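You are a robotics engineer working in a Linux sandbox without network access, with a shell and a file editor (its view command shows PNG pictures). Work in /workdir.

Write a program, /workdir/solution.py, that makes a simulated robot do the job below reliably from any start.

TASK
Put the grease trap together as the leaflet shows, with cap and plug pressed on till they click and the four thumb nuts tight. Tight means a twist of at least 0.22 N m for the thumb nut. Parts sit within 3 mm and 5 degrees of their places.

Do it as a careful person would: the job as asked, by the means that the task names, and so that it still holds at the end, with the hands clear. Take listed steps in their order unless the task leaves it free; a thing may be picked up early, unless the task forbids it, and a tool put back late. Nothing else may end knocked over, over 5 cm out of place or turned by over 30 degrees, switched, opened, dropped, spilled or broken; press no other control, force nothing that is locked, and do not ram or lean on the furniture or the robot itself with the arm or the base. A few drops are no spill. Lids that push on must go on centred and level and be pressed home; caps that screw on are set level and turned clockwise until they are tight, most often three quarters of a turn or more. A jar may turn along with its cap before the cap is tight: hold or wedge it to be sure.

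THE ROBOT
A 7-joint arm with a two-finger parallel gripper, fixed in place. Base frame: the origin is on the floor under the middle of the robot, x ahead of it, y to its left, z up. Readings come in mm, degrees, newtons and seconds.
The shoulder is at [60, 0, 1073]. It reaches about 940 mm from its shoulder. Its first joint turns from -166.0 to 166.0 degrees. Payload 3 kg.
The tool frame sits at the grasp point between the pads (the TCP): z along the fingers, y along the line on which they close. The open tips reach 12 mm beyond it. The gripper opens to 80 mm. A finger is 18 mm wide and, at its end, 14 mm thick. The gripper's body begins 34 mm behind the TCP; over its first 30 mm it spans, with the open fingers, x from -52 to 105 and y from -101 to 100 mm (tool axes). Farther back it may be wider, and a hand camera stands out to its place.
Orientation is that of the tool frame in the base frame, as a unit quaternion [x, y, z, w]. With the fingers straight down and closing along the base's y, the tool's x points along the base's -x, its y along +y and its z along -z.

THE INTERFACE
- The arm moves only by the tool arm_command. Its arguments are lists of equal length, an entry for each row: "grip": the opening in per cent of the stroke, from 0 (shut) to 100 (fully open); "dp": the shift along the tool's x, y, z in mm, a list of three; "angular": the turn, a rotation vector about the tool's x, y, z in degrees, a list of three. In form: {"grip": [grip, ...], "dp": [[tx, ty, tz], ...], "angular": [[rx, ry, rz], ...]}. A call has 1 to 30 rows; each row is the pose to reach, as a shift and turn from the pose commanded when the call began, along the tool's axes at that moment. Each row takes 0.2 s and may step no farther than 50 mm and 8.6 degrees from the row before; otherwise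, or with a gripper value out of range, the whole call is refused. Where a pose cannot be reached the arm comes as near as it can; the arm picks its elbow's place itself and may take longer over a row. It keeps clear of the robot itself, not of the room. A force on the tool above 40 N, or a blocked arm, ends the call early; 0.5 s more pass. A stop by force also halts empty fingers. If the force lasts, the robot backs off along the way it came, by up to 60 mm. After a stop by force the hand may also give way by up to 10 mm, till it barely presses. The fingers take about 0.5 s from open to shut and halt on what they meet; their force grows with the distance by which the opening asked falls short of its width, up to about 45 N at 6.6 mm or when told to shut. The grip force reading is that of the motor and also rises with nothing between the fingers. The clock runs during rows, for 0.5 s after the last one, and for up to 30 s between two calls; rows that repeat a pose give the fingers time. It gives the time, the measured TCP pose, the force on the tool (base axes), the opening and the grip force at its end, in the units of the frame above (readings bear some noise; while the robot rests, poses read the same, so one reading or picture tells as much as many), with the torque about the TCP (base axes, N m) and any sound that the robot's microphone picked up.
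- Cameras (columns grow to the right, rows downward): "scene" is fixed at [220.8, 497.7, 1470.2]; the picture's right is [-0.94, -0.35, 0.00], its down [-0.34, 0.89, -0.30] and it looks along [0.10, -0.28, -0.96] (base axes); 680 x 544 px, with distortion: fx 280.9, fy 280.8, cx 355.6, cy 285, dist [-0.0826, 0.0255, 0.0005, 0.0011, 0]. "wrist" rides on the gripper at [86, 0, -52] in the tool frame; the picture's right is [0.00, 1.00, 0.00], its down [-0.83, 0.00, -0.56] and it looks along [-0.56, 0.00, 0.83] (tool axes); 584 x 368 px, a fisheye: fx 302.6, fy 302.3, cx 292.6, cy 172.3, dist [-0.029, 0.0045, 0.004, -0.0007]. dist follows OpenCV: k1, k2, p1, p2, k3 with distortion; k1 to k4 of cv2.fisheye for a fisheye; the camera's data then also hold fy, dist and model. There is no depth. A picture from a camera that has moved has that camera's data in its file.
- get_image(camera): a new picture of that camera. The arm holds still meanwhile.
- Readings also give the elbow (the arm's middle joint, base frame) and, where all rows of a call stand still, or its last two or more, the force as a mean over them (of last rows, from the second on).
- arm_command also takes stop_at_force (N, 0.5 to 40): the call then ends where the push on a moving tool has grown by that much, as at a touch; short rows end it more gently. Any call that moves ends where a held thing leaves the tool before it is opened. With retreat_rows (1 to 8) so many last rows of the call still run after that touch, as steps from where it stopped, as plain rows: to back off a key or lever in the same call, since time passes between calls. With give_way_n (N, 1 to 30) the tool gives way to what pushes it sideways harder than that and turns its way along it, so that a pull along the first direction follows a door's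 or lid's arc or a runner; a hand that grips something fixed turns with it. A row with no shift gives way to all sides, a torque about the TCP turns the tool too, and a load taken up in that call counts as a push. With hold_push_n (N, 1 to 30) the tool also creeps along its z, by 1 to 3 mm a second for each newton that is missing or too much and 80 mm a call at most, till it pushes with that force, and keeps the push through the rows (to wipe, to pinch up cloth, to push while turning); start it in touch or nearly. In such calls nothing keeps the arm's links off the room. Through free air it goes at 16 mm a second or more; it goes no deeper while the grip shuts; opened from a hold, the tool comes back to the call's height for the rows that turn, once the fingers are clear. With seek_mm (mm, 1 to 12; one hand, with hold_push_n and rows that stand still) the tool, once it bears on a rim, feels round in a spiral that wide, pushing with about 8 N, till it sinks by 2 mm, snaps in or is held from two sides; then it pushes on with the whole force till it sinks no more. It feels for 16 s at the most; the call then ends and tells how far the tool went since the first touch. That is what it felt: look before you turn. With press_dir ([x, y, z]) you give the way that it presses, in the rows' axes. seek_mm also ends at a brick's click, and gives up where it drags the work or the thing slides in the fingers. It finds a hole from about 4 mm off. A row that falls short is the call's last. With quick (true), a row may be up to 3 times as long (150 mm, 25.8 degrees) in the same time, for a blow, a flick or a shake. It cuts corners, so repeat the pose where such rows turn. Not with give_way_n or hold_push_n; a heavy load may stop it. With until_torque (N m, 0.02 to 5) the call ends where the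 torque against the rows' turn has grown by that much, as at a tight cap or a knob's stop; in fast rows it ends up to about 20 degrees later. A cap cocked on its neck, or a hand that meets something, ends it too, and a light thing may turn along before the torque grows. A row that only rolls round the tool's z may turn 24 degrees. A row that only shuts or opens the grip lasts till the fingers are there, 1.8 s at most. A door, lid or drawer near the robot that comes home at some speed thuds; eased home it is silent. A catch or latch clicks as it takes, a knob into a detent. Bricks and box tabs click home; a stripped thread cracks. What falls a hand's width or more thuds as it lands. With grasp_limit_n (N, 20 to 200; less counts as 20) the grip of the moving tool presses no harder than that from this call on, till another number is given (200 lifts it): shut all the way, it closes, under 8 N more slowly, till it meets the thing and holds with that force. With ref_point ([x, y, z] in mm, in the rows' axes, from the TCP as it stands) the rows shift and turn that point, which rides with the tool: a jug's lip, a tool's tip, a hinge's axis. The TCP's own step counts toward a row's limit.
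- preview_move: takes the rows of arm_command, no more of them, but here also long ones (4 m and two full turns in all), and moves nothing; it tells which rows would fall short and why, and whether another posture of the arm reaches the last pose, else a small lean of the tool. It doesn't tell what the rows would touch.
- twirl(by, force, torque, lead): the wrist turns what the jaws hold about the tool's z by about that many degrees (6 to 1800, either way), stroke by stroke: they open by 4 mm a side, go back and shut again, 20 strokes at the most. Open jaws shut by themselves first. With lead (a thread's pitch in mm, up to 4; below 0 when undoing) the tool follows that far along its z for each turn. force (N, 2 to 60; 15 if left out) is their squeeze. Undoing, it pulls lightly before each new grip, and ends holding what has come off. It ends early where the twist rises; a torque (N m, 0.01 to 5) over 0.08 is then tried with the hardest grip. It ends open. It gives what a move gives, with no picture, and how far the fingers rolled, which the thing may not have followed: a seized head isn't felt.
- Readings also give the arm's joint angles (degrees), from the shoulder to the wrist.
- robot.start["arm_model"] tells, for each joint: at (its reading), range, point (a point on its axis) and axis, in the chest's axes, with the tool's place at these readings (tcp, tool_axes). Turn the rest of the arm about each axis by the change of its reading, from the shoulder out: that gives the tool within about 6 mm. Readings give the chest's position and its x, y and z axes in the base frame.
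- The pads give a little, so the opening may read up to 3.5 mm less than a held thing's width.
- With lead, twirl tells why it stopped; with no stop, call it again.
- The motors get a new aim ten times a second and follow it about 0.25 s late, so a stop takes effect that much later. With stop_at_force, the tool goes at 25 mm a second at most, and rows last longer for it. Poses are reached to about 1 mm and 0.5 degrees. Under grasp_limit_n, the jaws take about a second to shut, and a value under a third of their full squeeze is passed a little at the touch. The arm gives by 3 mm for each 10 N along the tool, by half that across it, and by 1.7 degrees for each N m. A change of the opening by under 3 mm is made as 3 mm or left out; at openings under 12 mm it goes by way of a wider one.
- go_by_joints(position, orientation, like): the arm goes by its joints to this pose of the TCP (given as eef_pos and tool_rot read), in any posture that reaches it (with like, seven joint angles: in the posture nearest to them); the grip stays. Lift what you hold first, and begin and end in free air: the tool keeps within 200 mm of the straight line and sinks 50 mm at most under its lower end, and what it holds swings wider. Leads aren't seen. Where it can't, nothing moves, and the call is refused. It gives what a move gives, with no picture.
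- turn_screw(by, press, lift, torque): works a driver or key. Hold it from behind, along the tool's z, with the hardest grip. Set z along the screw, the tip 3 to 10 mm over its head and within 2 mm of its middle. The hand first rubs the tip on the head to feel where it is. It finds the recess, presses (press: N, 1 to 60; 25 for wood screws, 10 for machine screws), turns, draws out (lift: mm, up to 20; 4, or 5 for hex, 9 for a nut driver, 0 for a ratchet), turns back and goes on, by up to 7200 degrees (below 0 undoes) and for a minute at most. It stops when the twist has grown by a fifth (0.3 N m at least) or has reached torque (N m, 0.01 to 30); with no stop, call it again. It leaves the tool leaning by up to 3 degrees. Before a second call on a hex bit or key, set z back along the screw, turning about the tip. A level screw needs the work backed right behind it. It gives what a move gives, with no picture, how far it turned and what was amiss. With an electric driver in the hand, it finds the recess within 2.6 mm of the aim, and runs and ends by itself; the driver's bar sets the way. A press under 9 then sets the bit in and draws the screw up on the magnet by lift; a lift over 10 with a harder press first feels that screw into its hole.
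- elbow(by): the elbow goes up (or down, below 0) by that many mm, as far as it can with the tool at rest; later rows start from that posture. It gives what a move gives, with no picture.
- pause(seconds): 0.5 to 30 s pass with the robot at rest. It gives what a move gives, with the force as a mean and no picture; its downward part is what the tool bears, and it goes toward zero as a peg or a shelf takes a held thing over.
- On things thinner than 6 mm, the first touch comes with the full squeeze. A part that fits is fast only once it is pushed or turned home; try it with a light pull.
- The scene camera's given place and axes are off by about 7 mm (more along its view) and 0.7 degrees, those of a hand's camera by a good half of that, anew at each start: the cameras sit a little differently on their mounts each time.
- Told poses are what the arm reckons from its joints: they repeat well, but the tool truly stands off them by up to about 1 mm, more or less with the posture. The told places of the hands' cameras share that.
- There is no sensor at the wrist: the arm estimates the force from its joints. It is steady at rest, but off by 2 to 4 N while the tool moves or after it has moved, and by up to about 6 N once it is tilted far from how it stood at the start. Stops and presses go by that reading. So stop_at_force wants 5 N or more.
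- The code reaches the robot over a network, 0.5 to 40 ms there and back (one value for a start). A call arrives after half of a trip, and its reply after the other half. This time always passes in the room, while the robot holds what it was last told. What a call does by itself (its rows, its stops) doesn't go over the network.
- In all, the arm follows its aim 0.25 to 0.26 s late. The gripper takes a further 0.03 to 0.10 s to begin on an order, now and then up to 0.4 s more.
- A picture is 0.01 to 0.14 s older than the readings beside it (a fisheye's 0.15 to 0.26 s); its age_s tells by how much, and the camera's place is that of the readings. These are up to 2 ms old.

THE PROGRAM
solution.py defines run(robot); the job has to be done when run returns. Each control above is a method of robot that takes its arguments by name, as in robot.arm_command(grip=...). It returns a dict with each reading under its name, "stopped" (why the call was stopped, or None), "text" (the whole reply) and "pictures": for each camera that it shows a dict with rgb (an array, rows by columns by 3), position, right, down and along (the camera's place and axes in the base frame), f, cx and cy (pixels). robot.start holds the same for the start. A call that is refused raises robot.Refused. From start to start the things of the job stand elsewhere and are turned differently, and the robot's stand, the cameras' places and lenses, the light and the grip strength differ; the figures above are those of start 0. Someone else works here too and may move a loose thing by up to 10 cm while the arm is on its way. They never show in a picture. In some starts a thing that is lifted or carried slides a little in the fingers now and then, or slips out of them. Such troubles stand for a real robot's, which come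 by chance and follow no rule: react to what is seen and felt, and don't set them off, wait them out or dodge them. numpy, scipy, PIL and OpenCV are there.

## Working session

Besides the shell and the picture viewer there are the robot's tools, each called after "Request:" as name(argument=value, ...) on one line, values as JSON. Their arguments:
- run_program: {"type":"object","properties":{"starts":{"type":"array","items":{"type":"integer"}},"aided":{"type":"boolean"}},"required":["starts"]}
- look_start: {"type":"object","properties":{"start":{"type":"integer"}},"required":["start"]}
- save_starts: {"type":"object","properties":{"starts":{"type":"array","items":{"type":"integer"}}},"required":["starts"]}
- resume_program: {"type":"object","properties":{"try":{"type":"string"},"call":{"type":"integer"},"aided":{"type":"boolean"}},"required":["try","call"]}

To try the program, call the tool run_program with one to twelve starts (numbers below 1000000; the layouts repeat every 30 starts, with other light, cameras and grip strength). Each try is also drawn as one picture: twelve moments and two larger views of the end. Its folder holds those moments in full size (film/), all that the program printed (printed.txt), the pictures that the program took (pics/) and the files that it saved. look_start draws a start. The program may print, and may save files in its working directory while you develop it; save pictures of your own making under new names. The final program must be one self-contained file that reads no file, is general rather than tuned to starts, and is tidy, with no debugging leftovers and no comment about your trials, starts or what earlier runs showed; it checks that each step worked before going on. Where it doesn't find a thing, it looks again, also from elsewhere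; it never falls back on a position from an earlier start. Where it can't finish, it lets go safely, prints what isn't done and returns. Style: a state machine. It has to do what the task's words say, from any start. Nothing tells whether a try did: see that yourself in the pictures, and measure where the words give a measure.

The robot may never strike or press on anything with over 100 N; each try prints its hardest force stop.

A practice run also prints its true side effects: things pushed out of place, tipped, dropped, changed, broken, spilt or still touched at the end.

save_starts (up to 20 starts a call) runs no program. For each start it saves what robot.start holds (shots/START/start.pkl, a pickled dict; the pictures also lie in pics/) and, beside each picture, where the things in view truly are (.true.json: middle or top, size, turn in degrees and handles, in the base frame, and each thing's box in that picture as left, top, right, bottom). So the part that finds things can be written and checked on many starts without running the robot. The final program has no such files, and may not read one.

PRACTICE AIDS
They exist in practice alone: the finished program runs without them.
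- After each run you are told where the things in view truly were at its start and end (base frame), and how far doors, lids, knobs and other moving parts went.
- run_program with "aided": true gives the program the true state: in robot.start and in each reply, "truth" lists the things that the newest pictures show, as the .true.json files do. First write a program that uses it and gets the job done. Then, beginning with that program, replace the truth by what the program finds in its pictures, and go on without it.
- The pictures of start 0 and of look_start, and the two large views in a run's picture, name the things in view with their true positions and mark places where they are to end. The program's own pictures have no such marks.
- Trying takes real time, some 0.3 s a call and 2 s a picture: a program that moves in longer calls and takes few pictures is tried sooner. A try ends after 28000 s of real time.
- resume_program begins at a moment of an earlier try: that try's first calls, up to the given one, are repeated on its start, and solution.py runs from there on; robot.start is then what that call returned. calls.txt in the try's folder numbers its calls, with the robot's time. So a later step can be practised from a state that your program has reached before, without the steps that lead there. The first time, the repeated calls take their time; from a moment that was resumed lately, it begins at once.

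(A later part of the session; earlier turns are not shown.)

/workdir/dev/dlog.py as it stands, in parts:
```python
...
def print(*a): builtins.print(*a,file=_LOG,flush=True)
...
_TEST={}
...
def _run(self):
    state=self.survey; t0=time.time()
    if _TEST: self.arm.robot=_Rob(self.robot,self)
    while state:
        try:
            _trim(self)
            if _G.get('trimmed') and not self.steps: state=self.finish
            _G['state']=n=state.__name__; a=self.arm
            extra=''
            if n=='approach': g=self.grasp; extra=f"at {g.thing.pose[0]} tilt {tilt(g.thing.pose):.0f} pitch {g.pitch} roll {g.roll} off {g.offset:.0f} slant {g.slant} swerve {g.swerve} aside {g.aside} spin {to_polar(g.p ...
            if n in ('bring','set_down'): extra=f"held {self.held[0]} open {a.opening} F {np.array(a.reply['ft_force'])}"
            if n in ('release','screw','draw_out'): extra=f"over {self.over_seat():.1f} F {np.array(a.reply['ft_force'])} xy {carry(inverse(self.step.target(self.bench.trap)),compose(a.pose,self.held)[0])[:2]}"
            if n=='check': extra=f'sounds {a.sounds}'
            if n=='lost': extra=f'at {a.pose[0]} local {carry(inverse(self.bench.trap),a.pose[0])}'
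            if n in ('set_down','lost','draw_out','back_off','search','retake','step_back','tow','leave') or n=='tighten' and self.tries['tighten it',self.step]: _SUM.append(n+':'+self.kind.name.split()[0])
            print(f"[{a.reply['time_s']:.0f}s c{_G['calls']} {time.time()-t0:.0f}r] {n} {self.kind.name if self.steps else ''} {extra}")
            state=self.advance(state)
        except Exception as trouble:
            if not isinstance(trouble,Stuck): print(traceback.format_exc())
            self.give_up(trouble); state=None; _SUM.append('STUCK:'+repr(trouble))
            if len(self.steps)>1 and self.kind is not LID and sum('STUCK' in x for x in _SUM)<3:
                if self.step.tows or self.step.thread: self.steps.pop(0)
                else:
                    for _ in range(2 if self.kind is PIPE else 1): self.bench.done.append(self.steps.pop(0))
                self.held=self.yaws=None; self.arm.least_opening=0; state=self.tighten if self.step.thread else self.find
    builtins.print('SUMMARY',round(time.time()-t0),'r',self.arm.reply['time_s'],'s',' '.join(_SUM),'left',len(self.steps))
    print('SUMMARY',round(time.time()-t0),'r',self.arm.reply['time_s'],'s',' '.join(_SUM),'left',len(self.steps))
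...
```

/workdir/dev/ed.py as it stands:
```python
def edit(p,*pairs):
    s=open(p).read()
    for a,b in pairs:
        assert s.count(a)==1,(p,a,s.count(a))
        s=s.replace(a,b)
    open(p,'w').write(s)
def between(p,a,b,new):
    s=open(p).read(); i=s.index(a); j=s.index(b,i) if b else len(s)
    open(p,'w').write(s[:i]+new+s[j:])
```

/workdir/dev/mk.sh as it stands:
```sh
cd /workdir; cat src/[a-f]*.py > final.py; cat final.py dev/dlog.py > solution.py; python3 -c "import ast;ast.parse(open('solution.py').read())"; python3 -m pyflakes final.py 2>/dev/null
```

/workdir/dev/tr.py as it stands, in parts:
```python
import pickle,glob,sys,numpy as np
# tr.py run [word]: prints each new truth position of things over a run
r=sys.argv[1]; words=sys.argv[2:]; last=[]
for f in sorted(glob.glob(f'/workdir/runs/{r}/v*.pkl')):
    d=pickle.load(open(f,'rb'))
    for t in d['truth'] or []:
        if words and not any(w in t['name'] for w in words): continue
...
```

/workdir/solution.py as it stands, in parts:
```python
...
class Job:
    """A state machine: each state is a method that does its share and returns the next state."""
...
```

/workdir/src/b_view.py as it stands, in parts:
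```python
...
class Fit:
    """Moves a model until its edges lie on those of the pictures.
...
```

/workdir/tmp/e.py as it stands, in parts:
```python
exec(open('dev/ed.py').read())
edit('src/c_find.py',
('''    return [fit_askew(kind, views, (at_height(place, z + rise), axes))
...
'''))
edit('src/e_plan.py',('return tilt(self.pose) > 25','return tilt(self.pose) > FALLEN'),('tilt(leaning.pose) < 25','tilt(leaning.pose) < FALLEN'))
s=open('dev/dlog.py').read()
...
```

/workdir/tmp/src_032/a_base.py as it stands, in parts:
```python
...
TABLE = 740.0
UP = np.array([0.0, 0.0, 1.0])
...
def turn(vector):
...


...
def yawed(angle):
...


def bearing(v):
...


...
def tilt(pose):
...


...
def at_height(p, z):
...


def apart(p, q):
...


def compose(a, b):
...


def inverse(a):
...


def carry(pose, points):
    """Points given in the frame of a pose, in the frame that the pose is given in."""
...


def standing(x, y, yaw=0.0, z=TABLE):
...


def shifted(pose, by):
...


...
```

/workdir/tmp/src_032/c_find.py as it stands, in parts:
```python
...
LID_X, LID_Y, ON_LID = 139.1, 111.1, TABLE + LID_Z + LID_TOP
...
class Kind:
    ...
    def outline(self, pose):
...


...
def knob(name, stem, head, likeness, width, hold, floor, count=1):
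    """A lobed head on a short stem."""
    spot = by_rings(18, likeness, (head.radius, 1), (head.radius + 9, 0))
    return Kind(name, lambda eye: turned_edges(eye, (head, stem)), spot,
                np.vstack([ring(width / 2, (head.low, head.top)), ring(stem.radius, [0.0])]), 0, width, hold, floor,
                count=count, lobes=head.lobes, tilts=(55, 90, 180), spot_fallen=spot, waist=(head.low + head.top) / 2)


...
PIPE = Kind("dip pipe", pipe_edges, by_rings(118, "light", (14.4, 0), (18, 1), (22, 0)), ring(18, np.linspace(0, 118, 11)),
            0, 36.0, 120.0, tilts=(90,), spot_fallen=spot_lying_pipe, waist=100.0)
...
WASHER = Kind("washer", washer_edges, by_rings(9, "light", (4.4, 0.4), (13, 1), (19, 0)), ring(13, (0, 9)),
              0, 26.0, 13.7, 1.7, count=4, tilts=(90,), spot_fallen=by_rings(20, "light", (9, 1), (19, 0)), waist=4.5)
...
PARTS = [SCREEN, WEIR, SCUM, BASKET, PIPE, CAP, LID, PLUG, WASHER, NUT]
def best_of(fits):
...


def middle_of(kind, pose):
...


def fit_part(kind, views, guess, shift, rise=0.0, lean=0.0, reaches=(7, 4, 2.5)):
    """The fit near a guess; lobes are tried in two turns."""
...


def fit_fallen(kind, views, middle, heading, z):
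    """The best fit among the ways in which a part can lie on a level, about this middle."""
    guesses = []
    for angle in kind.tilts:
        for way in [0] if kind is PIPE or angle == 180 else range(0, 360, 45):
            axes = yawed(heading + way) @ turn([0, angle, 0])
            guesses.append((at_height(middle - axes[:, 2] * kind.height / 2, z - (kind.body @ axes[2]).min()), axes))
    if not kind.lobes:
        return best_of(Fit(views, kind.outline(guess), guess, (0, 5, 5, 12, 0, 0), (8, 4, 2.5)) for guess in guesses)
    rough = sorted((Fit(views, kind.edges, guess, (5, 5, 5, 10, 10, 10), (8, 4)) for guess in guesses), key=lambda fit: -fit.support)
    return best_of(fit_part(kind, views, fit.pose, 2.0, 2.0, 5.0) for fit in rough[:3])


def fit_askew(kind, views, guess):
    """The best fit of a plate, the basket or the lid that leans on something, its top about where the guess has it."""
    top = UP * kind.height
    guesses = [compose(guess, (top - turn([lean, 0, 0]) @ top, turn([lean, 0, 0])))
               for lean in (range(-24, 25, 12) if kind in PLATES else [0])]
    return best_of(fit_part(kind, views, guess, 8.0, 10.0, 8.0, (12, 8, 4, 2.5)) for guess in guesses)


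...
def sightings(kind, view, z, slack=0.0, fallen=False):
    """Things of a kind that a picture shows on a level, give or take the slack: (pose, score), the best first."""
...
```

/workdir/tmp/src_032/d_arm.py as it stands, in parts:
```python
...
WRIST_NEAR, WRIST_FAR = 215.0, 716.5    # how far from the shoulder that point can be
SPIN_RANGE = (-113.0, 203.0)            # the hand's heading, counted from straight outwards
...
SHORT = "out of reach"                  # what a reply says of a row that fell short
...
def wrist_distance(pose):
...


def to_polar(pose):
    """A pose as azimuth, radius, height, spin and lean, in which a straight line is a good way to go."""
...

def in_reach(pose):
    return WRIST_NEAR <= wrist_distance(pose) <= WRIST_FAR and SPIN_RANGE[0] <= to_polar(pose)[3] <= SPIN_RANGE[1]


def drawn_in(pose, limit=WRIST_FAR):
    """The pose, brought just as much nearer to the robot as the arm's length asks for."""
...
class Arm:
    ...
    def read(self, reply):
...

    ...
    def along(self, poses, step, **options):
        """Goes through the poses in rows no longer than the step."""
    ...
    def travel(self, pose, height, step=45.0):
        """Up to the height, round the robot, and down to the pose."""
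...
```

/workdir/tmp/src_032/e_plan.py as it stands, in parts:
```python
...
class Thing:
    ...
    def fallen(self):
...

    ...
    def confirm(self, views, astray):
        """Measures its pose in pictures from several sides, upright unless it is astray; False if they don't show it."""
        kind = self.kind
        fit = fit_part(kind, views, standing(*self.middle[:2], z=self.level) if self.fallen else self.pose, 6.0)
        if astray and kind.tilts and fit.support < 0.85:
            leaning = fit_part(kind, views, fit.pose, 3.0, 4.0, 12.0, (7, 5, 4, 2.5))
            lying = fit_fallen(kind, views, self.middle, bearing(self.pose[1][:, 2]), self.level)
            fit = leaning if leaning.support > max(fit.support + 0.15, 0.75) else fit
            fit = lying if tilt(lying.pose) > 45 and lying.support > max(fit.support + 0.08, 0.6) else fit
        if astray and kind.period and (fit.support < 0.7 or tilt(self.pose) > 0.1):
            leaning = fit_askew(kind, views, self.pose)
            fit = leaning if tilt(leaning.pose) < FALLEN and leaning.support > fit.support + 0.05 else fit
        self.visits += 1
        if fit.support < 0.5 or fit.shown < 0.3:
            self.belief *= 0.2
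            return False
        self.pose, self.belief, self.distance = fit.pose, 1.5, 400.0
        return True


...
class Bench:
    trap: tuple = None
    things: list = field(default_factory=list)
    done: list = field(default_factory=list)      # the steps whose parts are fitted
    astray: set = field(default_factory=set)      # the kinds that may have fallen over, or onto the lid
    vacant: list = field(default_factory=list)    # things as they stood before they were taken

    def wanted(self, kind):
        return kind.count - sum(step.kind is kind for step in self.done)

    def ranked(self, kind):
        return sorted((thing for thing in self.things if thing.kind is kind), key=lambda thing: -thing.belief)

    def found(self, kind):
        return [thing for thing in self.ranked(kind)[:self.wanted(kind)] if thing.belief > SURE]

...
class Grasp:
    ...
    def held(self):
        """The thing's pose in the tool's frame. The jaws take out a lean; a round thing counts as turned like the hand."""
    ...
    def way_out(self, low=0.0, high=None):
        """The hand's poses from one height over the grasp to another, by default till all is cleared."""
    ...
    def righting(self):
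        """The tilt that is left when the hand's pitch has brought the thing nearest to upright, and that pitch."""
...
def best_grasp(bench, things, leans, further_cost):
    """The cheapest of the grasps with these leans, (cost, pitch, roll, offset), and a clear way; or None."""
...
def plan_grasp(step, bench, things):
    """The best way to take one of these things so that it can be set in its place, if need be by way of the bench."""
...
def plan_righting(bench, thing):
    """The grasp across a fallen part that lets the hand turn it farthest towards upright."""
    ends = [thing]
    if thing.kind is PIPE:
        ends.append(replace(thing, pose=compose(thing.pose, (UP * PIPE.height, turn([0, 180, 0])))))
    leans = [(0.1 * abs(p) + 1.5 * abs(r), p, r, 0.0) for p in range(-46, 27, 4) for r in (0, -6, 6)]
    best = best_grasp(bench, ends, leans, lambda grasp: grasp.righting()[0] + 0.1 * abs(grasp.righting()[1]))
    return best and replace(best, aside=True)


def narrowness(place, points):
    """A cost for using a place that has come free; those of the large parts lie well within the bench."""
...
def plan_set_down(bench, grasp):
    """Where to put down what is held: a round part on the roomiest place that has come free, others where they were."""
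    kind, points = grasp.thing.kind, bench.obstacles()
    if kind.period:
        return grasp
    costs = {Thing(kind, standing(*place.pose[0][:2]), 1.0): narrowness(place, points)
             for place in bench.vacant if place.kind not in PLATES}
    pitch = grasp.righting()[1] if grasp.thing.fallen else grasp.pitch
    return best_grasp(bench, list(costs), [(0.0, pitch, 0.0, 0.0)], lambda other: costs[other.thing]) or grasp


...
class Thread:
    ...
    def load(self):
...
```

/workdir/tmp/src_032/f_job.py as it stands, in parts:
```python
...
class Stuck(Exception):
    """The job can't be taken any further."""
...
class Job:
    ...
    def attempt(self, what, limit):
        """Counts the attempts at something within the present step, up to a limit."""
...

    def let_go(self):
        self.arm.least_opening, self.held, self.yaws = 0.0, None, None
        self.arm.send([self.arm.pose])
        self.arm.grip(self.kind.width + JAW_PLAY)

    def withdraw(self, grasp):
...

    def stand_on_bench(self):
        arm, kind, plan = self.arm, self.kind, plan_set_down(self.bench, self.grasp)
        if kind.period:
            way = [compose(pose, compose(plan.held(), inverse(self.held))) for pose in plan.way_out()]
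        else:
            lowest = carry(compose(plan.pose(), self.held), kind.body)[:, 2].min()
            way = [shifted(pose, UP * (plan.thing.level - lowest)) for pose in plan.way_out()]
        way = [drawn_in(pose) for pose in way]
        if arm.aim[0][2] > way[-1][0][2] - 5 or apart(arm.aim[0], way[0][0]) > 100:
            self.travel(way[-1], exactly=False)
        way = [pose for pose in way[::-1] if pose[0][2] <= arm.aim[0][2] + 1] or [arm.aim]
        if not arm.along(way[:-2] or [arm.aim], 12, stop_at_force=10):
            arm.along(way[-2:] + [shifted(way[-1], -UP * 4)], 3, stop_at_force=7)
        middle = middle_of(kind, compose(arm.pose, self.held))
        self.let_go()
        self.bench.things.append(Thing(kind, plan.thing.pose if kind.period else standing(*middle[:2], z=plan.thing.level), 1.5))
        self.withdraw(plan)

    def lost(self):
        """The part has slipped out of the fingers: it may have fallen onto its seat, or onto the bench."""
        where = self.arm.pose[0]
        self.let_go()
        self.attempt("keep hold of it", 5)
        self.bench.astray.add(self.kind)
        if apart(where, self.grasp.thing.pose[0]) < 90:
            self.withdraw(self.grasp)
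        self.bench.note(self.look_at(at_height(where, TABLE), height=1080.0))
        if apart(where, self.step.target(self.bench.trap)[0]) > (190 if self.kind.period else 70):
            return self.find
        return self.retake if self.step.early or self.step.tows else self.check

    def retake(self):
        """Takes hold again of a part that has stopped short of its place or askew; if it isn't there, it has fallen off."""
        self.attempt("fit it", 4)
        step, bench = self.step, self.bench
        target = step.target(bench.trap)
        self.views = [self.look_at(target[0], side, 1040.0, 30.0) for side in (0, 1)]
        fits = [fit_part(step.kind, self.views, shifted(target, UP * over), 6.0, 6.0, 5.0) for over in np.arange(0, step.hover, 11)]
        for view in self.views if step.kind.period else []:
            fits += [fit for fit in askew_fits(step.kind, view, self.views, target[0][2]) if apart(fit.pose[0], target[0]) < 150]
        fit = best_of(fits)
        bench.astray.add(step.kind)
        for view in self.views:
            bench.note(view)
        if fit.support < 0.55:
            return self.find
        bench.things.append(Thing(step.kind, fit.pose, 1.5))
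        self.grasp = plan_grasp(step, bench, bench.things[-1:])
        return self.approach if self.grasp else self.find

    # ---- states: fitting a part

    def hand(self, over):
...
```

```bash
cd /workdir && cat > /tmp/e2.py <<'E'
exec(open('dev/ed.py').read())
between('src/c_find.py','def fit_fallen(','def fit_askew(','''def fit_fallen(kind, views, middle, heading, z):
    """The best fit among the ways in which a part can lie on a level, about this middle."""
    fits, half_lobe = [], 180 / kind.lobes if kind.lobes else 0.0
    for angle in kind.tilts:
        for way in [0] if kind is PIPE else (0, half_lobe) if angle == 180 else range(0, 360, 45):
            axes = yawed(heading + way) @ turn([0, angle, 0]) @ yawed(half_lobe)
            guess = at_height(middle - axes[:, 2] * kind.height / 2, z - (kind.body @ axes[2]).min()), axes
            fits.append(Fit(views, kind.outline(guess), guess, (5, 5, 0, 0, 0, 15), (8, 4, 2.5), axes=np.eye(3)))
    return best_of(fits)


''')
edit('src/c_find.py',
('tilts=(55, 90, 180)','tilts=(54, 90, 180)'))
edit('src/d_arm.py',
('''def in_reach(pose):
    return WRIST_NEAR <= wrist_distance(pose) <= WRIST_FAR and SPIN_RANGE[0] <= to_polar(pose)[3] <= SPIN_RANGE[1]
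''','''def in_reach(pose):
    """The nearer the wrist, the steeper the forearm, and the less the fingers can lean outwards."""
    distance, (spin, _, inwards) = wrist_distance(pose), to_polar(pose)[3:]
    return WRIST_NEAR <= distance <= WRIST_FAR and SPIN_RANGE[0] <= spin <= SPIN_RANGE[1] and inwards >= 10 - distance / 8
'''))
edit('src/e_plan.py',
('''        if astray and kind.tilts and fit.support < 0.85:
            leaning = fit_part(kind, views, fit.pose, 3.0, 4.0, 12.0, (7, 5, 4, 2.5))
            lying = fit_fallen(kind, views, self.middle, bearing(self.pose[1][:, 2]), self.level)
            fit = leaning if leaning.support > max(fit.support + 0.15, 0.75) else fit
            fit = lying if tilt(lying.pose) > 45 and lying.support > max(fit.support + 0.08, 0.6) else fit
''','''        if astray and kind.tilts and fit.support < 0.9:
            lying = fit_fallen(kind, views, self.middle, bearing(self.pose[1][:, 2]), self.level)
            fit = lying if lying.support > max(fit.support + 0.05, 0.55) else fit
            leaning = fit_part(kind, views, fit.pose, 3.0, 4.0, 12.0, (7, 5, 4, 2.5))
            sunk = carry(leaning.pose, kind.body)[:, 2].min() < self.level - 4
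            fit = leaning if leaning.support > max(fit.support + 0.15, 0.75) and not sunk else fit
'''),
('''    vacant: list = field(default_factory=list)    # things as they stood before they were taken
''','''    vacant: list = field(default_factory=list)    # things as they stood before they were taken
    last_foot: np.ndarray = None                  # where the foot was of the part that left the hand last
'''),
('''    ends = [thing]
    if thing.kind is PIPE:
        ends.append(replace(thing, pose=compose(thing.pose, (UP * PIPE.height, turn([0, 180, 0])))))
    leans = [(0.1 * abs(p) + 1.5 * abs(r), p, r, 0.0) for p in range(-46, 27, 4) for r in (0, -6, 6)]
    best = best_grasp(bench, ends, leans, lambda grasp: grasp.righting()[0] + 0.1 * abs(grasp.righting()[1]))
''','''    if thing.kind is PIPE and bench.last_foot is not None:    # its ends look alike, but it topples away from its foot
        flipped = compose(thing.pose, (UP * PIPE.height, turn([0, 180, 0])))
        thing.pose = min(thing.pose, flipped, key=lambda pose: apart(pose[0], bench.last_foot))
    leans = [(0.1 * abs(p) + 1.5 * abs(r), p, r, 0.0) for p in range(-46, 27, 4) for r in (0, -6, 6)]
    best = best_grasp(bench, [thing], leans, lambda grasp: grasp.righting()[0] + 0.1 * abs(grasp.righting()[1]))
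'''),
('''    costs = {Thing(kind, standing(*place.pose[0][:2]), 1.0): narrowness(place, points)
''','''    costs = {Thing(kind, standing(*place.pose[0][:2]), 1.0, failed=place.failed): narrowness(place, points)
'''))
between('src/f_job.py','    def stand_on_bench(self):','    def lost(self):','''    def lower(self, plan):
        """Lowers the held part as planned till it touches; False if the arm doesn't get there."""
        arm, kind = self.arm, self.kind
        if kind.period:
            way = [compose(pose, compose(plan.held(), inverse(self.held))) for pose in plan.way_out()]
        else:
            lowest = carry(compose(plan.pose(), self.held), kind.body)[:, 2].min()
            way = [shifted(pose, UP * (plan.thing.level - lowest)) for pose in plan.way_out()]
        way = [drawn_in(pose) for pose in way]
        if arm.aim[0][2] > way[-1][0][2] - 5 or apart(arm.aim[0], way[0][0]) > 100:
            self.travel(way[-1], exactly=False)
        way = [pose for pose in way[::-1] if pose[0][2] <= arm.aim[0][2] + 1] or [arm.aim]
        stopped = (arm.along(way[:-2] or [arm.aim], 12, stop_at_force=10)
                   or arm.along(way[-2:] + [shifted(way[-1], -UP * 4)], 3, stop_at_force=7))
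        return stopped != SHORT or arm.pose[0][2] < way[-1][0][2] + 8

    def stand_on_bench(self):
        for _ in range(4):
            kind, plan = self.kind, plan_set_down(self.bench, self.grasp)
            plan.thing.failed.append(plan.pose())
            if self.lower(plan):
                middle = middle_of(kind, compose(self.arm.pose, self.held))
                self.let_go()
                pose = plan.thing.pose if kind.period else standing(*middle[:2], z=plan.thing.level)
                self.bench.things.append(Thing(kind, pose, 1.5))
                return self.withdraw(plan)
        raise Stuck("there is no place to put it down")

''')
edit('src/f_job.py',
('''    def let_go(self):
        self.arm.least_opening''','''    def let_go(self):
        if self.held:
            self.bench.last_foot = compose(self.arm.pose, self.held)[0]
        self.arm.least_opening'''),
('''        self.attempt("fit it", 4)
        step, bench = self.step, self.bench
''','''        count, step, bench = self.attempt("fit it", 4), self.step, self.bench
'''),
('''        self.grasp = plan_grasp(step, bench, bench.things[-1:])
        return self.approach if self.grasp else self.find
''','''        self.grasp = plan_grasp(step, bench, bench.things[-1:])
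        if self.grasp and step.kind.lobes and count == 2:    # only on the bench does it show whether it is upside down
            self.grasp.aside = True
        return self.approach if self.grasp else self.find
'''))
E
python3 /tmp/e2.py && sh dev/mk.sh && python3 dev/lint.py; cat > dev/fallen_ev2.py <<'E'
exec(open('dev/vlib.py').read())
K={k.name:k for k in PARTS}
bad=0
for name,c,tl,fs in pickle.load(open('tmp/fallen.pk','rb')):
    kind=K[name]
    V=[load(f) for f in fs]; c=np.array(c); z=ON_LID if c[2]>ON_LID else TABLE
    if 780<c[2]<ON_LID+3 and not (kind is PIPE and c[2]<801): continue
    S=[s for v in V[:2] for s in sightings(kind,v,z,fallen=True) if apart(middle_of(kind,s[0]),c)<20]
    if not S: print('NOT SEEN',name,tl,fs[2][-30:]); continue
    p,sc=max(S,key=lambda s:s[1]); t=Thing(kind,p); ok=t.confirm(V[:2],True); e=np.linalg.norm(t.middle-c)
    tt=tilt(t.pose); sym=kind in(PIPE,WASHER)
    d=abs(min(tt,180-tt)-min(tl,180-tl)) if sym else abs(tt-tl)
    if not ok or e>2.5 or d>6: print(name,tl,fs[2].split('/')[-2][4:],fs[2].split('/')[-1][:4],'sight %.2f tilt %.0f'%(sc,tilt(p)),'->',ok,'tilt %.0f err %.1f'%(tt,e))
print('done')
E
python3 dev/fallen_ev2.py
```

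```text
dip pipe 83 start119 v031 sight 0.63 tilt 90 -> True tilt 92 err 4.3
dip pipe 86 start123 v036 sight 0.66 tilt 90 -> True tilt 90 err 4.6
dip pipe 86 start123 v117 sight 0.66 tilt 90 -> True tilt 90 err 4.6
dip pipe 94 start145 v043 sight 0.69 tilt 90 -> True tilt 90 err 5.2
plug 160 start145 v101 sight 0.67 tilt 0 -> True tilt 18 err 6.1
done
```

```bash
cd /workdir && cat >> dev/dlog.py <<'E'
_attempt=Job.attempt
def _attempt2(self,what,limit):
    if _TEST.get('quick'): limit={'search for it':1,'find it':9}.get(what,limit)
    return _attempt(self,what,limit)
Job.attempt=_attempt2
E
sed -i "s/sum('STUCK' in x for x in _SUM)<3/sum('STUCK' in x for x in _SUM)<(6 if _TEST else 3)/" dev/dlog.py
sh dev/mk.sh && echo "_TEST.update(quick=1,only=('screen plate','weir plate','scum plate','basket','dip pipe','cap'),drops=('screen plate','weir plate','scum plate','basket','dip pipe','cap'))" >> solution.py
```

```text
(no output)
```

Request:
run_program(starts=[116,119,120,122,123,126,135,136,140,145,147,148], aided=true)

```text
start 116: the program ran to its end; ended at 1632 s after 732 calls; force stops 0; side effects: none; picture: runs/033_start116/film.png
truly, at the start (base frame, mm): grease trap middle [372.0, 541.0, 828.0], turned -47.0 degrees; screen plate middle [631.0, 403.0, 817.0], turned -35.0 degrees; weir plate middle [587.0, 341.0, 817.0], turned -35.0 degrees; scum plate middle [609.0, 372.0, 817.0], turned -35.0 degrees; strainer basket middle [516.0, 265.0, 779.0], turned 44.0 degrees; dip pipe middle [549.0, 116.0, 799.0], turned -99.0 degrees; trap lid middle [60.0, 689.0, 756.0], turned 47.0 degrees; nylon washer middle [683.0, 194.0, 744.0], turned -150.0 degrees; nylon washer middle [317.0, 382.0, 744.0], turned 173.0 degrees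; nylon washer middle [171.0, 404.0, 744.0], turned 28.0 degrees; nylon washer middle [635.0, 593.0, 744.0], turned -107.0 degrees; pipe cap middle [476.0, 153.0, 753.0], turned -117.0 degrees; sampling plug middle [411.0, 230.0, 752.0], turned 142.0 degrees; thumb nut middle [108.0, 484.0, 753.0], turned -7.0 degrees; thumb nut middle [232.0, 423.0, 753.0], turned 109.0 degrees; thumb nut middle [195.0, 503.0, 753.0], turned -53.0 degrees
truly, at the end (base frame, mm): grease trap middle [372.0, 540.0, 828.0], turned -47.0 degrees; trap lid middle [372.0, 539.0, 908.0], turned -47.0 degrees; nylon washer middle [354.0, 414.0, 901.0], turned -113.0 degrees; nylon washer middle [498.0, 547.0, 901.0], turned -172.0 degrees; nylon washer middle [390.0, 665.0, 901.0], turned 27.0 degrees; nylon washer middle [246.0, 532.0, 901.0], turned -147.0 degrees; sampling plug middle [312.0, 604.0, 903.0], turned 176.0 degrees; thumb nut middle [389.0, 665.0, 919.0], turned 125.0 degrees; thumb nut middle [354.0, 415.0, 919.0], turned -93.0 degrees; thumb nut middle [245.0, 532.0, 919.0], turned 132.0 degrees; thumb nut middle [498.0, 548.0, 919.0], turned 54.0 degrees
SUMMARY 3084 r 1632.1 s tow:dip left 0

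start 119: the program ran to its end; ended at 1472 s after 654 calls; force stops 1, the hardest at 40 N; side effects: none; picture: runs/033_start119/film.png
truly, at the start (base frame, mm): grease trap middle [707.0, 102.0, 828.0], turned -90.0 degrees; screen plate middle [809.0, -163.0, 817.0], turned -91.0 degrees; weir plate middle [733.0, -163.0, 817.0], turned -91.0 degrees; scum plate middle [771.0, -163.0, 817.0], turned -91.0 degrees; strainer basket middle [607.0, -204.0, 779.0], turned -17.0 degrees; dip pipe middle [662.0, -348.0, 799.0], turned 14.0 degrees; trap lid middle [635.0, 490.0, 756.0], turned -11.0 degrees; nylon washer middle [614.0, 318.0, 744.0], turned 17.0 degrees; nylon washer middle [487.0, -9.0, 744.0], turned -96.0 degrees; nylon washer middle [529.0, 44.0, 744.0], turned 153.0 degrees; nylon washer middle [487.0, 106.0, 744.0], turned 178.0 degrees; pipe cap middle [489.0, -251.0, 753.0], turned -84.0 degrees; sampling plug middle [505.0, -175.0, 752.0], turned 87.0 degrees; thumb nut middle [491.0, 310.0, 753.0], turned -28.0 degrees; thumb nut middle [530.0, 211.0, 753.0], turned -152.0 degrees; thumb nut middle [552.0, 117.0, 753.0], turned -69.0 degrees
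truly, at the end (base frame, mm): grease trap middle [707.0, 103.0, 828.0], turned -90.0 degrees; trap lid middle [707.0, 104.0, 908.0], turned -90.0 degrees; nylon washer middle [604.0, 174.0, 908.0], turned 57.0 degrees; nylon washer middle [806.0, 23.0, 901.0], turned -72.0 degrees; nylon washer middle [609.0, 22.0, 901.0], turned 153.0 degrees; nylon washer middle [804.0, 183.0, 901.0], turned 179.0 degrees; sampling plug middle [706.0, 192.0, 903.0], turned 136.0 degrees; thumb nut middle [805.0, 183.0, 919.0], turned 103.0 degrees; thumb nut middle [610.0, 22.0, 919.0], turned 4.0 degrees; thumb nut middle [609.0, 183.0, 919.0], turned 128.0 degrees; thumb nut middle [806.0, 23.0, 919.0], turned 87.0 degrees
SUMMARY 2764 r 1472.2 s back_off:lid left 0

start 120: the program ran to its end; ended at 1559 s after 695 calls; force stops 0; side effects: none; picture: runs/033_start120/film.png
truly, at the start (base frame, mm): grease trap middle [511.0, 556.0, 828.0], turned -133.0 degrees; screen plate middle [717.0, 416.0, 817.0], turned -22.0 degrees; weir plate middle [689.0, 345.0, 817.0], turned -22.0 degrees; scum plate middle [703.0, 381.0, 817.0], turned -22.0 degrees; strainer basket middle [568.0, 256.0, 779.0], turned -161.0 degrees; dip pipe middle [394.0, 214.0, 799.0], turned -39.0 degrees; trap lid middle [154.0, 715.0, 756.0], turned -143.0 degrees; nylon washer middle [272.0, 575.0, 744.0], turned 125.0 degrees; nylon washer middle [354.0, 346.0, 744.0], turned 147.0 degrees; nylon washer middle [183.0, 435.0, 744.0], turned 64.0 degrees; nylon washer middle [513.0, 96.0, 744.0], turned -177.0 degrees; pipe cap middle [445.0, 327.0, 753.0], turned 159.0 degrees; sampling plug middle [701.0, 203.0, 752.0], turned 93.0 degrees; thumb nut middle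 [112.0, 477.0, 753.0], turned 78.0 degrees; thumb nut middle [261.0, 456.0, 753.0], turned 142.0 degrees; thumb nut middle [338.0, 432.0, 753.0], turned -30.0 degrees
truly, at the end (base frame, mm): grease trap middle [514.0, 552.0, 828.0], turned -135.0 degrees; trap lid middle [514.0, 553.0, 908.0], turned -135.0 degrees; nylon washer middle [526.0, 427.0, 901.0], turned 54.0 degrees; nylon washer middle [500.0, 677.0, 901.0], turned 153.0 degrees; nylon washer middle [639.0, 540.0, 901.0], turned 31.0 degrees; nylon washer middle [387.0, 564.0, 901.0], turned -129.0 degrees; sampling plug middle [575.0, 615.0, 903.0], turned 121.0 degrees; thumb nut middle [527.0, 426.0, 919.0], turned -168.0 degrees; thumb nut middle [640.0, 540.0, 919.0], turned -81.0 degrees; thumb nut middle [388.0, 564.0, 919.0], turned 152.0 degrees; thumb nut middle [500.0, 678.0, 919.0], turned -24.0 degrees; grease trap leaflet middle [365.0, 906.0, 873.0], turned -43.0 degrees
SUMMARY 3040 r 1559.3 s back_off:thumb left 0

start 122: the program ran to its end; ended at 2184 s after 930 calls; force stops 0; side effects: none; picture: runs/033_start122/film.png
truly, at the start (base frame, mm): grease trap middle [424.0, 636.0, 828.0], turned -45.0 degrees; screen plate middle [721.0, 481.0, 817.0], turned -68.0 degrees; weir plate middle [651.0, 452.0, 817.0], turned -68.0 degrees; scum plate middle [686.0, 467.0, 817.0], turned -68.0 degrees; strainer basket middle [570.0, 350.0, 779.0], turned 53.0 degrees; dip pipe middle [383.0, 376.0, 799.0], turned -51.0 degrees; trap lid middle [184.0, 848.0, 756.0], turned -137.0 degrees; nylon washer middle [237.0, 528.0, 744.0], turned 179.0 degrees; nylon washer middle [298.0, 555.0, 744.0], turned 51.0 degrees; nylon washer middle [156.0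, 630.0, 744.0], turned -117.0 degrees; nylon washer middle [389.0, 462.0, 744.0], turned 145.0 degrees; pipe cap middle [450.0, 311.0, 753.0], turned 109.0 degrees; sampling plug middle [643.0, 217.0, 752.0], turned 142.0 degrees; thumb nut middle [217.0, 593.0, 753.0], turned -46.0 degrees; thumb nut middle [64.0, 664.0, 753.0], turned 107.0 degrees; thumb nut middle [307.0, 466.0, 753.0], turned -31.0 degrees
truly, at the end (base frame, mm): grease trap middle [429.0, 649.0, 828.0], turned -40.0 degrees; trap lid middle [429.0, 650.0, 908.0], turned -40.0 degrees; nylon washer middle [305.0, 626.0, 901.0], turned 101.0 degrees; nylon washer middle [428.0, 523.0, 901.0], turned 80.0 degrees; nylon washer middle [431.0, 776.0, 901.0], turned -20.0 degrees; nylon washer middle [553.0, 673.0, 901.0], turned 158.0 degrees; sampling plug middle [362.0, 707.0, 903.0], turned -162.0 degrees; thumb nut middle [428.0, 523.0, 919.0], turned 124.0 degrees; thumb nut middle [431.0, 776.0, 919.0], turned 108.0 degrees; thumb nut middle [553.0, 673.0, 926.0], turned -84.0 degrees; thumb nut middle [305.0, 625.0, 919.0], turned 38.0 degrees
SUMMARY 4133 r 2184.1 s back_off:washer back_off:washer draw_out:thumb lost:thumb retake:thumb set_down:thumb set_down:thumb set_down:thumb set_down:thumb draw_out:thumb set_down:thumb draw_out:thumb draw_out:thumb set_down:thumb draw_out:thumb draw_out:thumb set_down:thumb draw_out:thumb STUCK:Stuck('6 attempts to seat it have failed') left 0

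start 123: the program ran to its end; ended at 1526 s after 692 calls; force stops 0; side effects: none; picture: runs/033_start123/film.png
truly, at the start (base frame, mm): grease trap middle [546.0, 510.0, 828.0], turned -136.0 degrees; screen plate middle [752.0, 322.0, 817.0], turned -48.0 degrees; weir plate middle [696.0, 271.0, 817.0], turned -48.0 degrees; scum plate middle [724.0, 296.0, 817.0], turned -48.0 degrees; strainer basket middle [594.0, 249.0, 779.0], turned 48.0 degrees; dip pipe middle [636.0, 36.0, 799.0], turned -96.0 degrees; trap lid middle [197.0, 735.0, 756.0], turned -126.0 degrees; nylon washer middle [385.0, 377.0, 744.0], turned 48.0 degrees; nylon washer middle [648.0, 117.0, 744.0], turned 162.0 degrees; nylon washer middle [504.0, 164.0, 744.0], turned 105.0 degrees; nylon washer middle [572.0, 152.0, 744.0], turned 42.0 degrees; pipe cap middle [390.0, 295.0, 753.0], turned 132.0 degrees; sampling plug middle [472.0, 225.0, 752.0], turned -7.0 degrees; thumb nut middle [113.0, 538.0, 753.0], turned -149.0 degrees; thumb nut middle [278.0, 566.0, 753.0], turned -108.0 degrees; thumb nut middle [241.0, 501.0, 753.0], turned 104.0 degrees
truly, at the end (base frame, mm): grease trap middle [545.0, 510.0, 828.0], turned -137.0 degrees; trap lid middle [544.0, 511.0, 908.0], turned -137.0 degrees; nylon washer middle [420.0, 527.0, 901.0], turned 65.0 degrees; nylon washer middle [554.0, 385.0, 901.0], turned -170.0 degrees; nylon washer middle [536.0, 637.0, 901.0], turned 137.0 degrees; nylon washer middle [670.0, 495.0, 901.0], turned 64.0 degrees; sampling plug middle [608.0, 571.0, 903.0], turned 10.0 degrees; thumb nut middle [554.0, 384.0, 919.0], turned -40.0 degrees; thumb nut middle [536.0, 637.0, 919.0], turned 26.0 degrees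; thumb nut middle [670.0, 494.0, 919.0], turned -140.0 degrees; thumb nut middle [419.0, 526.0, 919.0], turned -60.0 degrees
SUMMARY 2746 r 1525.5 s  left 0

start 126: the program ran to its end; ended at 1572 s after 707 calls; force stops 0; side effects: none; picture: runs/033_start126/film.png
truly, at the start (base frame, mm): grease trap middle [460.0, 460.0, 828.0], turned -45.0 degrees; screen plate middle [776.0, 273.0, 817.0], turned -49.0 degrees; weir plate middle [718.0, 223.0, 817.0], turned -49.0 degrees; scum plate middle [747.0, 248.0, 817.0], turned -49.0 degrees; strainer basket middle [593.0, 203.0, 779.0], turned 41.0 degrees; dip pipe middle [560.0, 98.0, 799.0], turned -68.0 degrees; trap lid middle [150.0, 703.0, 756.0], turned -116.0 degrees; nylon washer middle [280.0, 320.0, 744.0], turned 134.0 degrees; nylon washer middle [298.0, 365.0, 744.0], turned 28.0 degrees; nylon washer middle [386.0, 330.0, 744.0], turned 153.0 degrees; nylon washer middle [697.0, 407.0, 744.0], turned 38.0 degrees; pipe cap middle [650.0, 60.0, 753.0], turned -43.0 degrees; sampling plug middle [399.0, 170.0, 752.0], turned -50.0 degrees; thumb nut middle [276.0, 417.0, 753.0], turned 124.0 degrees; thumb nut middle [317.0, 280.0, 753.0], turned 23.0 degrees; thumb nut middle [451.0, 248.0, 753.0], turned 142.0 degrees
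truly, at the end (base frame, mm): grease trap middle [459.0, 460.0, 828.0], turned -45.0 degrees; trap lid middle [457.0, 460.0, 908.0], turned -45.0 degrees; nylon washer middle [471.0, 586.0, 901.0], turned 102.0 degrees; nylon washer middle [445.0, 335.0, 901.0], turned 14.0 degrees; nylon washer middle [332.0, 448.0, 901.0], turned 176.0 degrees; nylon washer middle [584.0, 473.0, 901.0], turned -43.0 degrees; sampling plug middle [395.0, 523.0, 903.0], turned -4.0 degrees; thumb nut middle [584.0, 472.0, 919.0], turned -87.0 degrees; thumb nut middle [472.0, 586.0, 919.0], turned 179.0 degrees; thumb nut middle [333.0, 448.0, 919.0], turned -58.0 degrees; thumb nut middle [445.0, 334.0, 919.0], turned -144.0 degrees
SUMMARY 2952 r 1572.3 s back_off:cap left 0

start 135: the program ran to its end; ended at 1546 s after 737 calls; force stops 0; side effects: none; picture: runs/033_start135/film.png
truly, at the start (base frame, mm): grease trap middle [495.0, 573.0, 828.0], turned -46.0 degrees; screen plate middle [756.0, 460.0, 817.0], turned -13.0 degrees; weir plate middle [739.0, 386.0, 817.0], turned -13.0 degrees; scum plate middle [747.0, 423.0, 817.0], turned -13.0 degrees; strainer basket middle [649.0, 283.0, 779.0], turned 41.0 degrees; dip pipe middle [608.0, 134.0, 799.0], turned -30.0 degrees; trap lid middle [211.0, 753.0, 756.0], turned -134.0 degrees; nylon washer middle [489.0, 374.0, 744.0], turned 127.0 degrees; nylon washer middle [602.0, 222.0, 744.0], turned -53.0 degrees; nylon washer middle [495.0, 260.0, 744.0], turned -85.0 degrees; nylon washer middle [408.0, 308.0, 744.0], turned 136.0 degrees; pipe cap middle [700.0, 171.0, 753.0], turned 48.0 degrees; sampling plug middle [529.0, 199.0, 752.0], turned -73.0 degrees; thumb nut middle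 [287.0, 498.0, 753.0], turned 151.0 degrees; thumb nut middle [261.0, 566.0, 753.0], turned -137.0 degrees; thumb nut middle [345.0, 440.0, 753.0], turned -27.0 degrees
truly, at the end (base frame, mm): grease trap middle [494.0, 572.0, 828.0], turned -46.0 degrees; trap lid middle [494.0, 572.0, 908.0], turned -46.0 degrees; nylon washer middle [369.0, 563.0, 901.0], turned 146.0 degrees; nylon washer middle [479.0, 447.0, 901.0], turned -29.0 degrees; nylon washer middle [510.0, 698.0, 901.0], turned -79.0 degrees; nylon washer middle [620.0, 582.0, 901.0], turned 136.0 degrees; sampling plug middle [433.0, 636.0, 903.0], turned -27.0 degrees; thumb nut middle [479.0, 447.0, 919.0], turned -70.0 degrees; thumb nut middle [510.0, 698.0, 919.0], turned -114.0 degrees; thumb nut middle [620.0, 582.0, 919.0], turned 42.0 degrees; thumb nut middle [368.0, 562.0, 919.0], turned -175.0 degrees
SUMMARY 3029 r 1545.9 s  left 0

start 136: the program ran to its end; ended at 1514 s after 678 calls; force stops 0; side effects: none; picture: runs/033_start136/film.png
truly, at the start (base frame, mm): grease trap middle [530.0, 460.0, 828.0], turned -45.0 degrees; screen plate middle [819.0, 332.0, 817.0], turned -59.0 degrees; weir plate middle [754.0, 293.0, 817.0], turned -59.0 degrees; scum plate middle [787.0, 313.0, 817.0], turned -59.0 degrees; strainer basket middle [744.0, 123.0, 779.0], turned -151.0 degrees; dip pipe middle [448.0, 222.0, 799.0], turned -147.0 degrees; trap lid middle [206.0, 688.0, 756.0], turned -138.0 degrees; nylon washer middle [430.0, 345.0, 744.0], turned 25.0 degrees; nylon washer middle [607.0, 211.0, 744.0], turned 132.0 degrees; nylon washer middle [501.0, 285.0, 744.0], turned -138.0 degrees; nylon washer middle [558.0, 196.0, 744.0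], turned 153.0 degrees; pipe cap middle [649.0, 264.0, 753.0], turned 166.0 degrees; sampling plug middle [572.0, 115.0, 752.0], turned 152.0 degrees; thumb nut middle [245.0, 449.0, 753.0], turned -23.0 degrees; thumb nut middle [321.0, 459.0, 753.0], turned 38.0 degrees; thumb nut middle [339.0, 357.0, 753.0], turned -97.0 degrees
truly, at the end (base frame, mm): grease trap middle [530.0, 461.0, 828.0], turned -45.0 degrees; trap lid middle [529.0, 462.0, 908.0], turned -45.0 degrees; nylon washer middle [543.0, 586.0, 901.0], turned -13.0 degrees; nylon washer middle [405.0, 448.0, 901.0], turned 133.0 degrees; nylon washer middle [518.0, 336.0, 901.0], turned -134.0 degrees; nylon washer middle [655.0, 474.0, 901.0], turned 159.0 degrees; sampling plug middle [467.0, 524.0, 903.0], turned -148.0 degrees; thumb nut middle [656.0, 474.0, 919.0], turned 96.0 degrees; thumb nut middle [518.0, 335.0, 919.0], turned -171.0 degrees; thumb nut middle [404.0, 448.0, 919.0], turned 36.0 degrees; thumb nut middle [543.0, 587.0, 919.0], turned 22.0 degrees; plate stand middle [789.0, 314.0, 758.0], turned -59.0 degrees
SUMMARY 2664 r 1514.0 s back_off:screen left 0

start 140: the program ran to its end; ended at 1913 s after 933 calls; force stops 0; side effects: none; picture: runs/033_start140/film.png
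truly, at the start (base frame, mm): grease trap middle [500.0, 563.0, 828.0], turned -45.0 degrees; screen plate middle [787.0, 414.0, 817.0], turned -75.0 degrees; weir plate middle [714.0, 394.0, 817.0], turned -75.0 degrees; scum plate middle [751.0, 404.0, 817.0], turned -75.0 degrees; strainer basket middle [644.0, 271.0, 779.0], turned 41.0 degrees; dip pipe middle [623.0, 158.0, 799.0], turned 167.0 degrees; trap lid middle [175.0, 822.0, 756.0], turned -134.0 degrees; nylon washer middle [343.0, 475.0, 744.0], turned 49.0 degrees; nylon washer middle [320.0, 430.0, 744.0], turned 131.0 degrees; nylon washer middle [448.0, 353.0, 744.0], turned 161.0 degrees; nylon washer middle [699.0, 142.0, 744.0], turned -44.0 degrees; pipe cap middle [548.0, 214.0, 753.0], turned -107.0 degrees; sampling plug middle [479.0, 258.0, 752.0], turned -49.0 degrees; thumb nut middle [511.0, 318.0, 753.0], turned -165.0 degrees; thumb nut middle [294.0, 510.0, 753.0], turned 175.0 degrees; thumb nut middle [204.0, 537.0, 753.0], turned 99.0 degrees
truly, at the end (base frame, mm): grease trap middle [500.0, 564.0, 828.0], turned -45.0 degrees; trap lid middle [500.0, 566.0, 908.0], turned -45.0 degrees; nylon washer middle [374.0, 553.0, 901.0], turned 97.0 degrees; nylon washer middle [487.0, 439.0, 901.0], turned 118.0 degrees; nylon washer middle [514.0, 691.0, 901.0], turned 160.0 degrees; nylon washer middle [627.0, 577.0, 901.0], turned -18.0 degrees; pipe cap middle [548.0, 214.0, 753.0], turned -107.0 degrees; sampling plug middle [439.0, 628.0, 903.0], turned -12.0 degrees; thumb nut middle [487.0, 439.0, 919.0], turned -11.0 degrees; thumb nut middle [374.0, 552.0, 919.0], turned -32.0 degrees; thumb nut middle [513.0, 690.0, 919.0], turned 110.0 degrees; thumb nut middle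 [626.0, 576.0, 919.0], turned -83.0 degrees
SUMMARY 3286 r 1913.3 s lost:dip retake:dip search:dip search:dip search:dip STUCK:Stuck('18 attempts to follow a faint sighting have failed') left 0

start 145: the program ran to its end; ended at 1586 s after 734 calls; force stops 0; side effects: none; picture: runs/033_start145/film.png
truly, at the start (base frame, mm): grease trap middle [626.0, 453.0, 828.0], turned -130.0 degrees; screen plate middle [845.0, 299.0, 817.0], turned -22.0 degrees; weir plate middle [816.0, 229.0, 817.0], turned -22.0 degrees; scum plate middle [830.0, 264.0, 817.0], turned -22.0 degrees; strainer basket middle [676.0, 177.0, 779.0], turned 55.0 degrees; dip pipe middle [767.0, 83.0, 799.0], turned 124.0 degrees; trap lid middle [232.0, 639.0, 756.0], turned 121.0 degrees; nylon washer middle [530.0, 143.0, 744.0], turned -148.0 degrees; nylon washer middle [496.0, 195.0, 744.0], turned -15.0 degrees; nylon washer middle [594.0, 138.0, 744.0], turned 145.0 degrees; nylon washer middle [495.0, 262.0, 744.0], turned 131.0 degrees; pipe cap middle [617.0, 86.0, 753.0], turned 129.0 degrees; sampling plug middle [729.0, -22.0, 752.0], turned 98.0 degrees; thumb nut middle [366.0, 464.0, 753.0], turned -32.0 degrees; thumb nut middle [383.0, 351.0, 753.0], turned 165.0 degrees; thumb nut middle [400.0, 264.0, 753.0], turned -80.0 degrees
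truly, at the end (base frame, mm): grease trap middle [626.0, 450.0, 828.0], turned -131.0 degrees; trap lid middle [626.0, 449.0, 908.0], turned -132.0 degrees; nylon washer middle [646.0, 326.0, 901.0], turned -138.0 degrees; nylon washer middle [605.0, 574.0, 901.0], turned 13.0 degrees; nylon washer middle [752.0, 445.0, 901.0], turned 148.0 degrees; nylon washer middle [500.0, 454.0, 901.0], turned 104.0 degrees; sampling plug middle [684.0, 515.0, 903.0], turned 133.0 degrees; thumb nut middle [752.0, 445.0, 919.0], turned 26.0 degrees; thumb nut middle [500.0, 455.0, 919.0], turned -45.0 degrees; thumb nut middle [606.0, 575.0, 919.0], turned 78.0 degrees; thumb nut middle [646.0, 325.0, 919.0], turned -152.0 degrees; plate stand middle [830.0, 264.0, 758.0], turned -22.0 degrees
SUMMARY 2980 r 1586.2 s lost:weir tighten:thumb tighten:thumb tighten:thumb STUCK:Stuck('3 attempts to tighten it have failed') left 0

start 147: the program ran to its end; ended at 1495 s after 697 calls; force stops 0; side effects: none; picture: runs/033_start147/film.png
truly, at the start (base frame, mm): grease trap middle [389.0, 601.0, 828.0], turned -45.0 degrees; screen plate middle [709.0, 488.0, 817.0], turned -69.0 degrees; weir plate middle [638.0, 461.0, 817.0], turned -69.0 degrees; scum plate middle [674.0, 475.0, 817.0], turned -69.0 degrees; strainer basket middle [512.0, 325.0, 779.0], turned 57.0 degrees; dip pipe middle [671.0, 269.0, 799.0], turned 149.0 degrees; trap lid middle [61.0, 834.0, 756.0], turned 137.0 degrees; nylon washer middle [267.0, 444.0, 744.0], turned -156.0 degrees; nylon washer middle [298.0, 490.0, 744.0], turned 63.0 degrees; nylon washer middle [157.0, 503.0, 744.0], turned -78.0 degrees; nylon washer middle [393.0, 376.0, 744.0], turned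 134.0 degrees; pipe cap middle [485.0, 214.0, 753.0], turned 169.0 degrees; sampling plug middle [394.0, 267.0, 752.0], turned 3.0 degrees; thumb nut middle [110.0, 619.0, 753.0], turned -9.0 degrees; thumb nut middle [204.0, 541.0, 753.0], turned -38.0 degrees; thumb nut middle [233.0, 489.0, 753.0], turned 135.0 degrees
truly, at the end (base frame, mm): grease trap middle [390.0, 600.0, 828.0], turned -45.0 degrees; trap lid middle [391.0, 601.0, 908.0], turned -45.0 degrees; nylon washer middle [516.0, 613.0, 901.0], turned -168.0 degrees; nylon washer middle [265.0, 588.0, 901.0], turned 100.0 degrees; nylon washer middle [404.0, 727.0, 901.0], turned -93.0 degrees; nylon washer middle [378.0, 475.0, 901.0], turned 136.0 degrees; sampling plug middle [329.0, 663.0, 903.0], turned 37.0 degrees; thumb nut middle [264.0, 588.0, 919.0], turned 99.0 degrees; thumb nut middle [377.0, 475.0, 919.0], turned 145.0 degrees; thumb nut middle [403.0, 726.0, 919.0], turned 162.0 degrees; thumb nut middle [516.0, 613.0, 919.0], turned 55.0 degrees
SUMMARY 2869 r 1495.2 s  left 0

start 148: the program ran to its end; ended at 1604 s after 738 calls; force stops 0; side effects: none; picture: runs/033_start148/film.png
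truly, at the start (base frame, mm): grease trap middle [360.0, 624.0, 828.0], turned -44.0 degrees; screen plate middle [714.0, 528.0, 817.0], turned -38.0 degrees; weir plate middle [667.0, 468.0, 817.0], turned -38.0 degrees; scum plate middle [690.0, 498.0, 817.0], turned -38.0 degrees; strainer basket middle [501.0, 383.0, 779.0], turned 54.0 degrees; dip pipe middle [367.0, 368.0, 799.0], turned -101.0 degrees; trap lid middle [55.0, 843.0, 756.0], turned 2.0 degrees; nylon washer middle [511.0, 184.0, 744.0], turned 160.0 degrees; nylon washer middle [448.0, 301.0, 744.0], turned 178.0 degrees; nylon washer middle [284.0, 472.0, 744.0], turned 102.0 degrees; nylon washer middle [463.0, 233.0, 744.0], turned -134.0 degrees; pipe cap middle [560.0, 239.0, 753.0], turned 131.0 degrees; sampling plug middle [245.0, 401.0, 752.0], turned -30.0 degrees; thumb nut middle [96.0, 563.0, 753.0], turned 18.0 degrees; thumb nut middle [210.0, 529.0, 753.0], turned -162.0 degrees; thumb nut middle [172.0, 581.0, 753.0], turned -29.0 degrees
truly, at the end (base frame, mm): grease trap middle [360.0, 622.0, 828.0], turned -44.0 degrees; trap lid middle [361.0, 622.0, 908.0], turned -44.0 degrees; nylon washer middle [486.0, 638.0, 901.0], turned -170.0 degrees; nylon washer middle [370.0, 748.0, 901.0], turned -154.0 degrees; nylon washer middle [235.0, 607.0, 901.0], turned 160.0 degrees; nylon washer middle [351.0, 497.0, 901.0], turned -105.0 degrees; sampling plug middle [297.0, 683.0, 903.0], turned -24.0 degrees; thumb nut middle [370.0, 748.0, 919.0], turned 40.0 degrees; thumb nut middle [351.0, 496.0, 919.0], turned -8.0 degrees; thumb nut middle [486.0, 638.0, 919.0], turned 163.0 degrees; thumb nut middle [235.0, 606.0, 919.0], turned 46.0 degrees
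SUMMARY 2754 r 1604.1 s search:screen lost:thumb left 0
```

```bash
cd /workdir && cat dev/mk.sh; tail -2 solution.py; python3 dev/tr.py 033_start119 washer nut | tail -22; grep -n "^\[" runs/033_start119/log.txt | grep -E "screw|tighten|check thumb" | cut -c1-120
```

```text
cd /workdir; cat src/[a-f]*.py > final.py; cat final.py dev/dlog.py > solution.py; python3 -c "import ast;ast.parse(open('solution.py').read())"; python3 -m pyflakes final.py 2>/dev/null
    return _attempt(self,what,limit)
Job.attempt=_attempt2
v060_check nylon washer [806.0, 183.0, 902.0] tilt 0
v065_check nylon washer [609.0, 24.0, 902.0] tilt 0
v070_check nylon washer [805.0, 23.0, 902.0] tilt 0
v075_check nylon washer [610.0, 184.0, 902.0] tilt 0
v080_check thumb nut [806.0, 183.0, 920.0] tilt 0
v085_check thumb nut [608.0, 24.0, 920.0] tilt 0
v096_check thumb nut [610.0, 184.0, 920.0] tilt 0
v110_check nylon washer [611.0, 173.0, 909.0] tilt 0
v110_check thumb nut [610.0, 22.0, 919.0] tilt 0
v112_check nylon washer [604.0, 174.0, 908.0] tilt 1
341:[757s c328 804r] screw thumb nut over 7.4 F [-0.1 -0.6  1.2] xy [0.6 0.6]
356:[826s c357 1037r] check thumb nut sounds 
378:[873s c375 1087r] screw thumb nut over 7.5 F [ 0.4 -0.4  1.7] xy [-0.2 -0. ]
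393:[941s c404 1386r] check thumb nut sounds 
416:[1007s c430 1470r] screw thumb nut over 8.5 F [ 6.4 -1.  -3.2] xy [1.3 1.1]
431:[1078s c459 1789r] check thumb nut sounds 
454:[1133s c479 1860r] screw thumb nut over 8.9 F [1.3 0.  1.2] xy [0.8 0.5]
469:[1201s c508 2122r] check thumb nut sounds 
473:[1205s c510 2126r] tighten thumb nut 
480:[1235s c524 2189r] check thumb nut sounds 
484:[1238s c526 2192r] tighten thumb nut 
491:[1267s c540 2256r] check thumb nut sounds 
495:[1275s c545 2261r] tighten thumb nut 
502:[1311s c565 2337r] check thumb nut sounds 
506:[1318s c570 2343r] tighten thumb nut 
513:[1351s c587 2415r] check thumb nut sounds 
517:[1354s c589 2418r] tighten thumb nut 
527:[1377s c603 2498r] check thumb nut sounds 
531:[1383s c605 2502r] tighten thumb nut 
540:[1406s c618 2574r] check thumb nut sounds 
544:[1411s c620 2578r] tighten thumb nut 
557:[1437s c637 2650r] check thumb nut sounds 
561:[1442s c639 2669r] tighten thumb nut 
570:[1466s c652 2760r] check thumb nut sounds 
```

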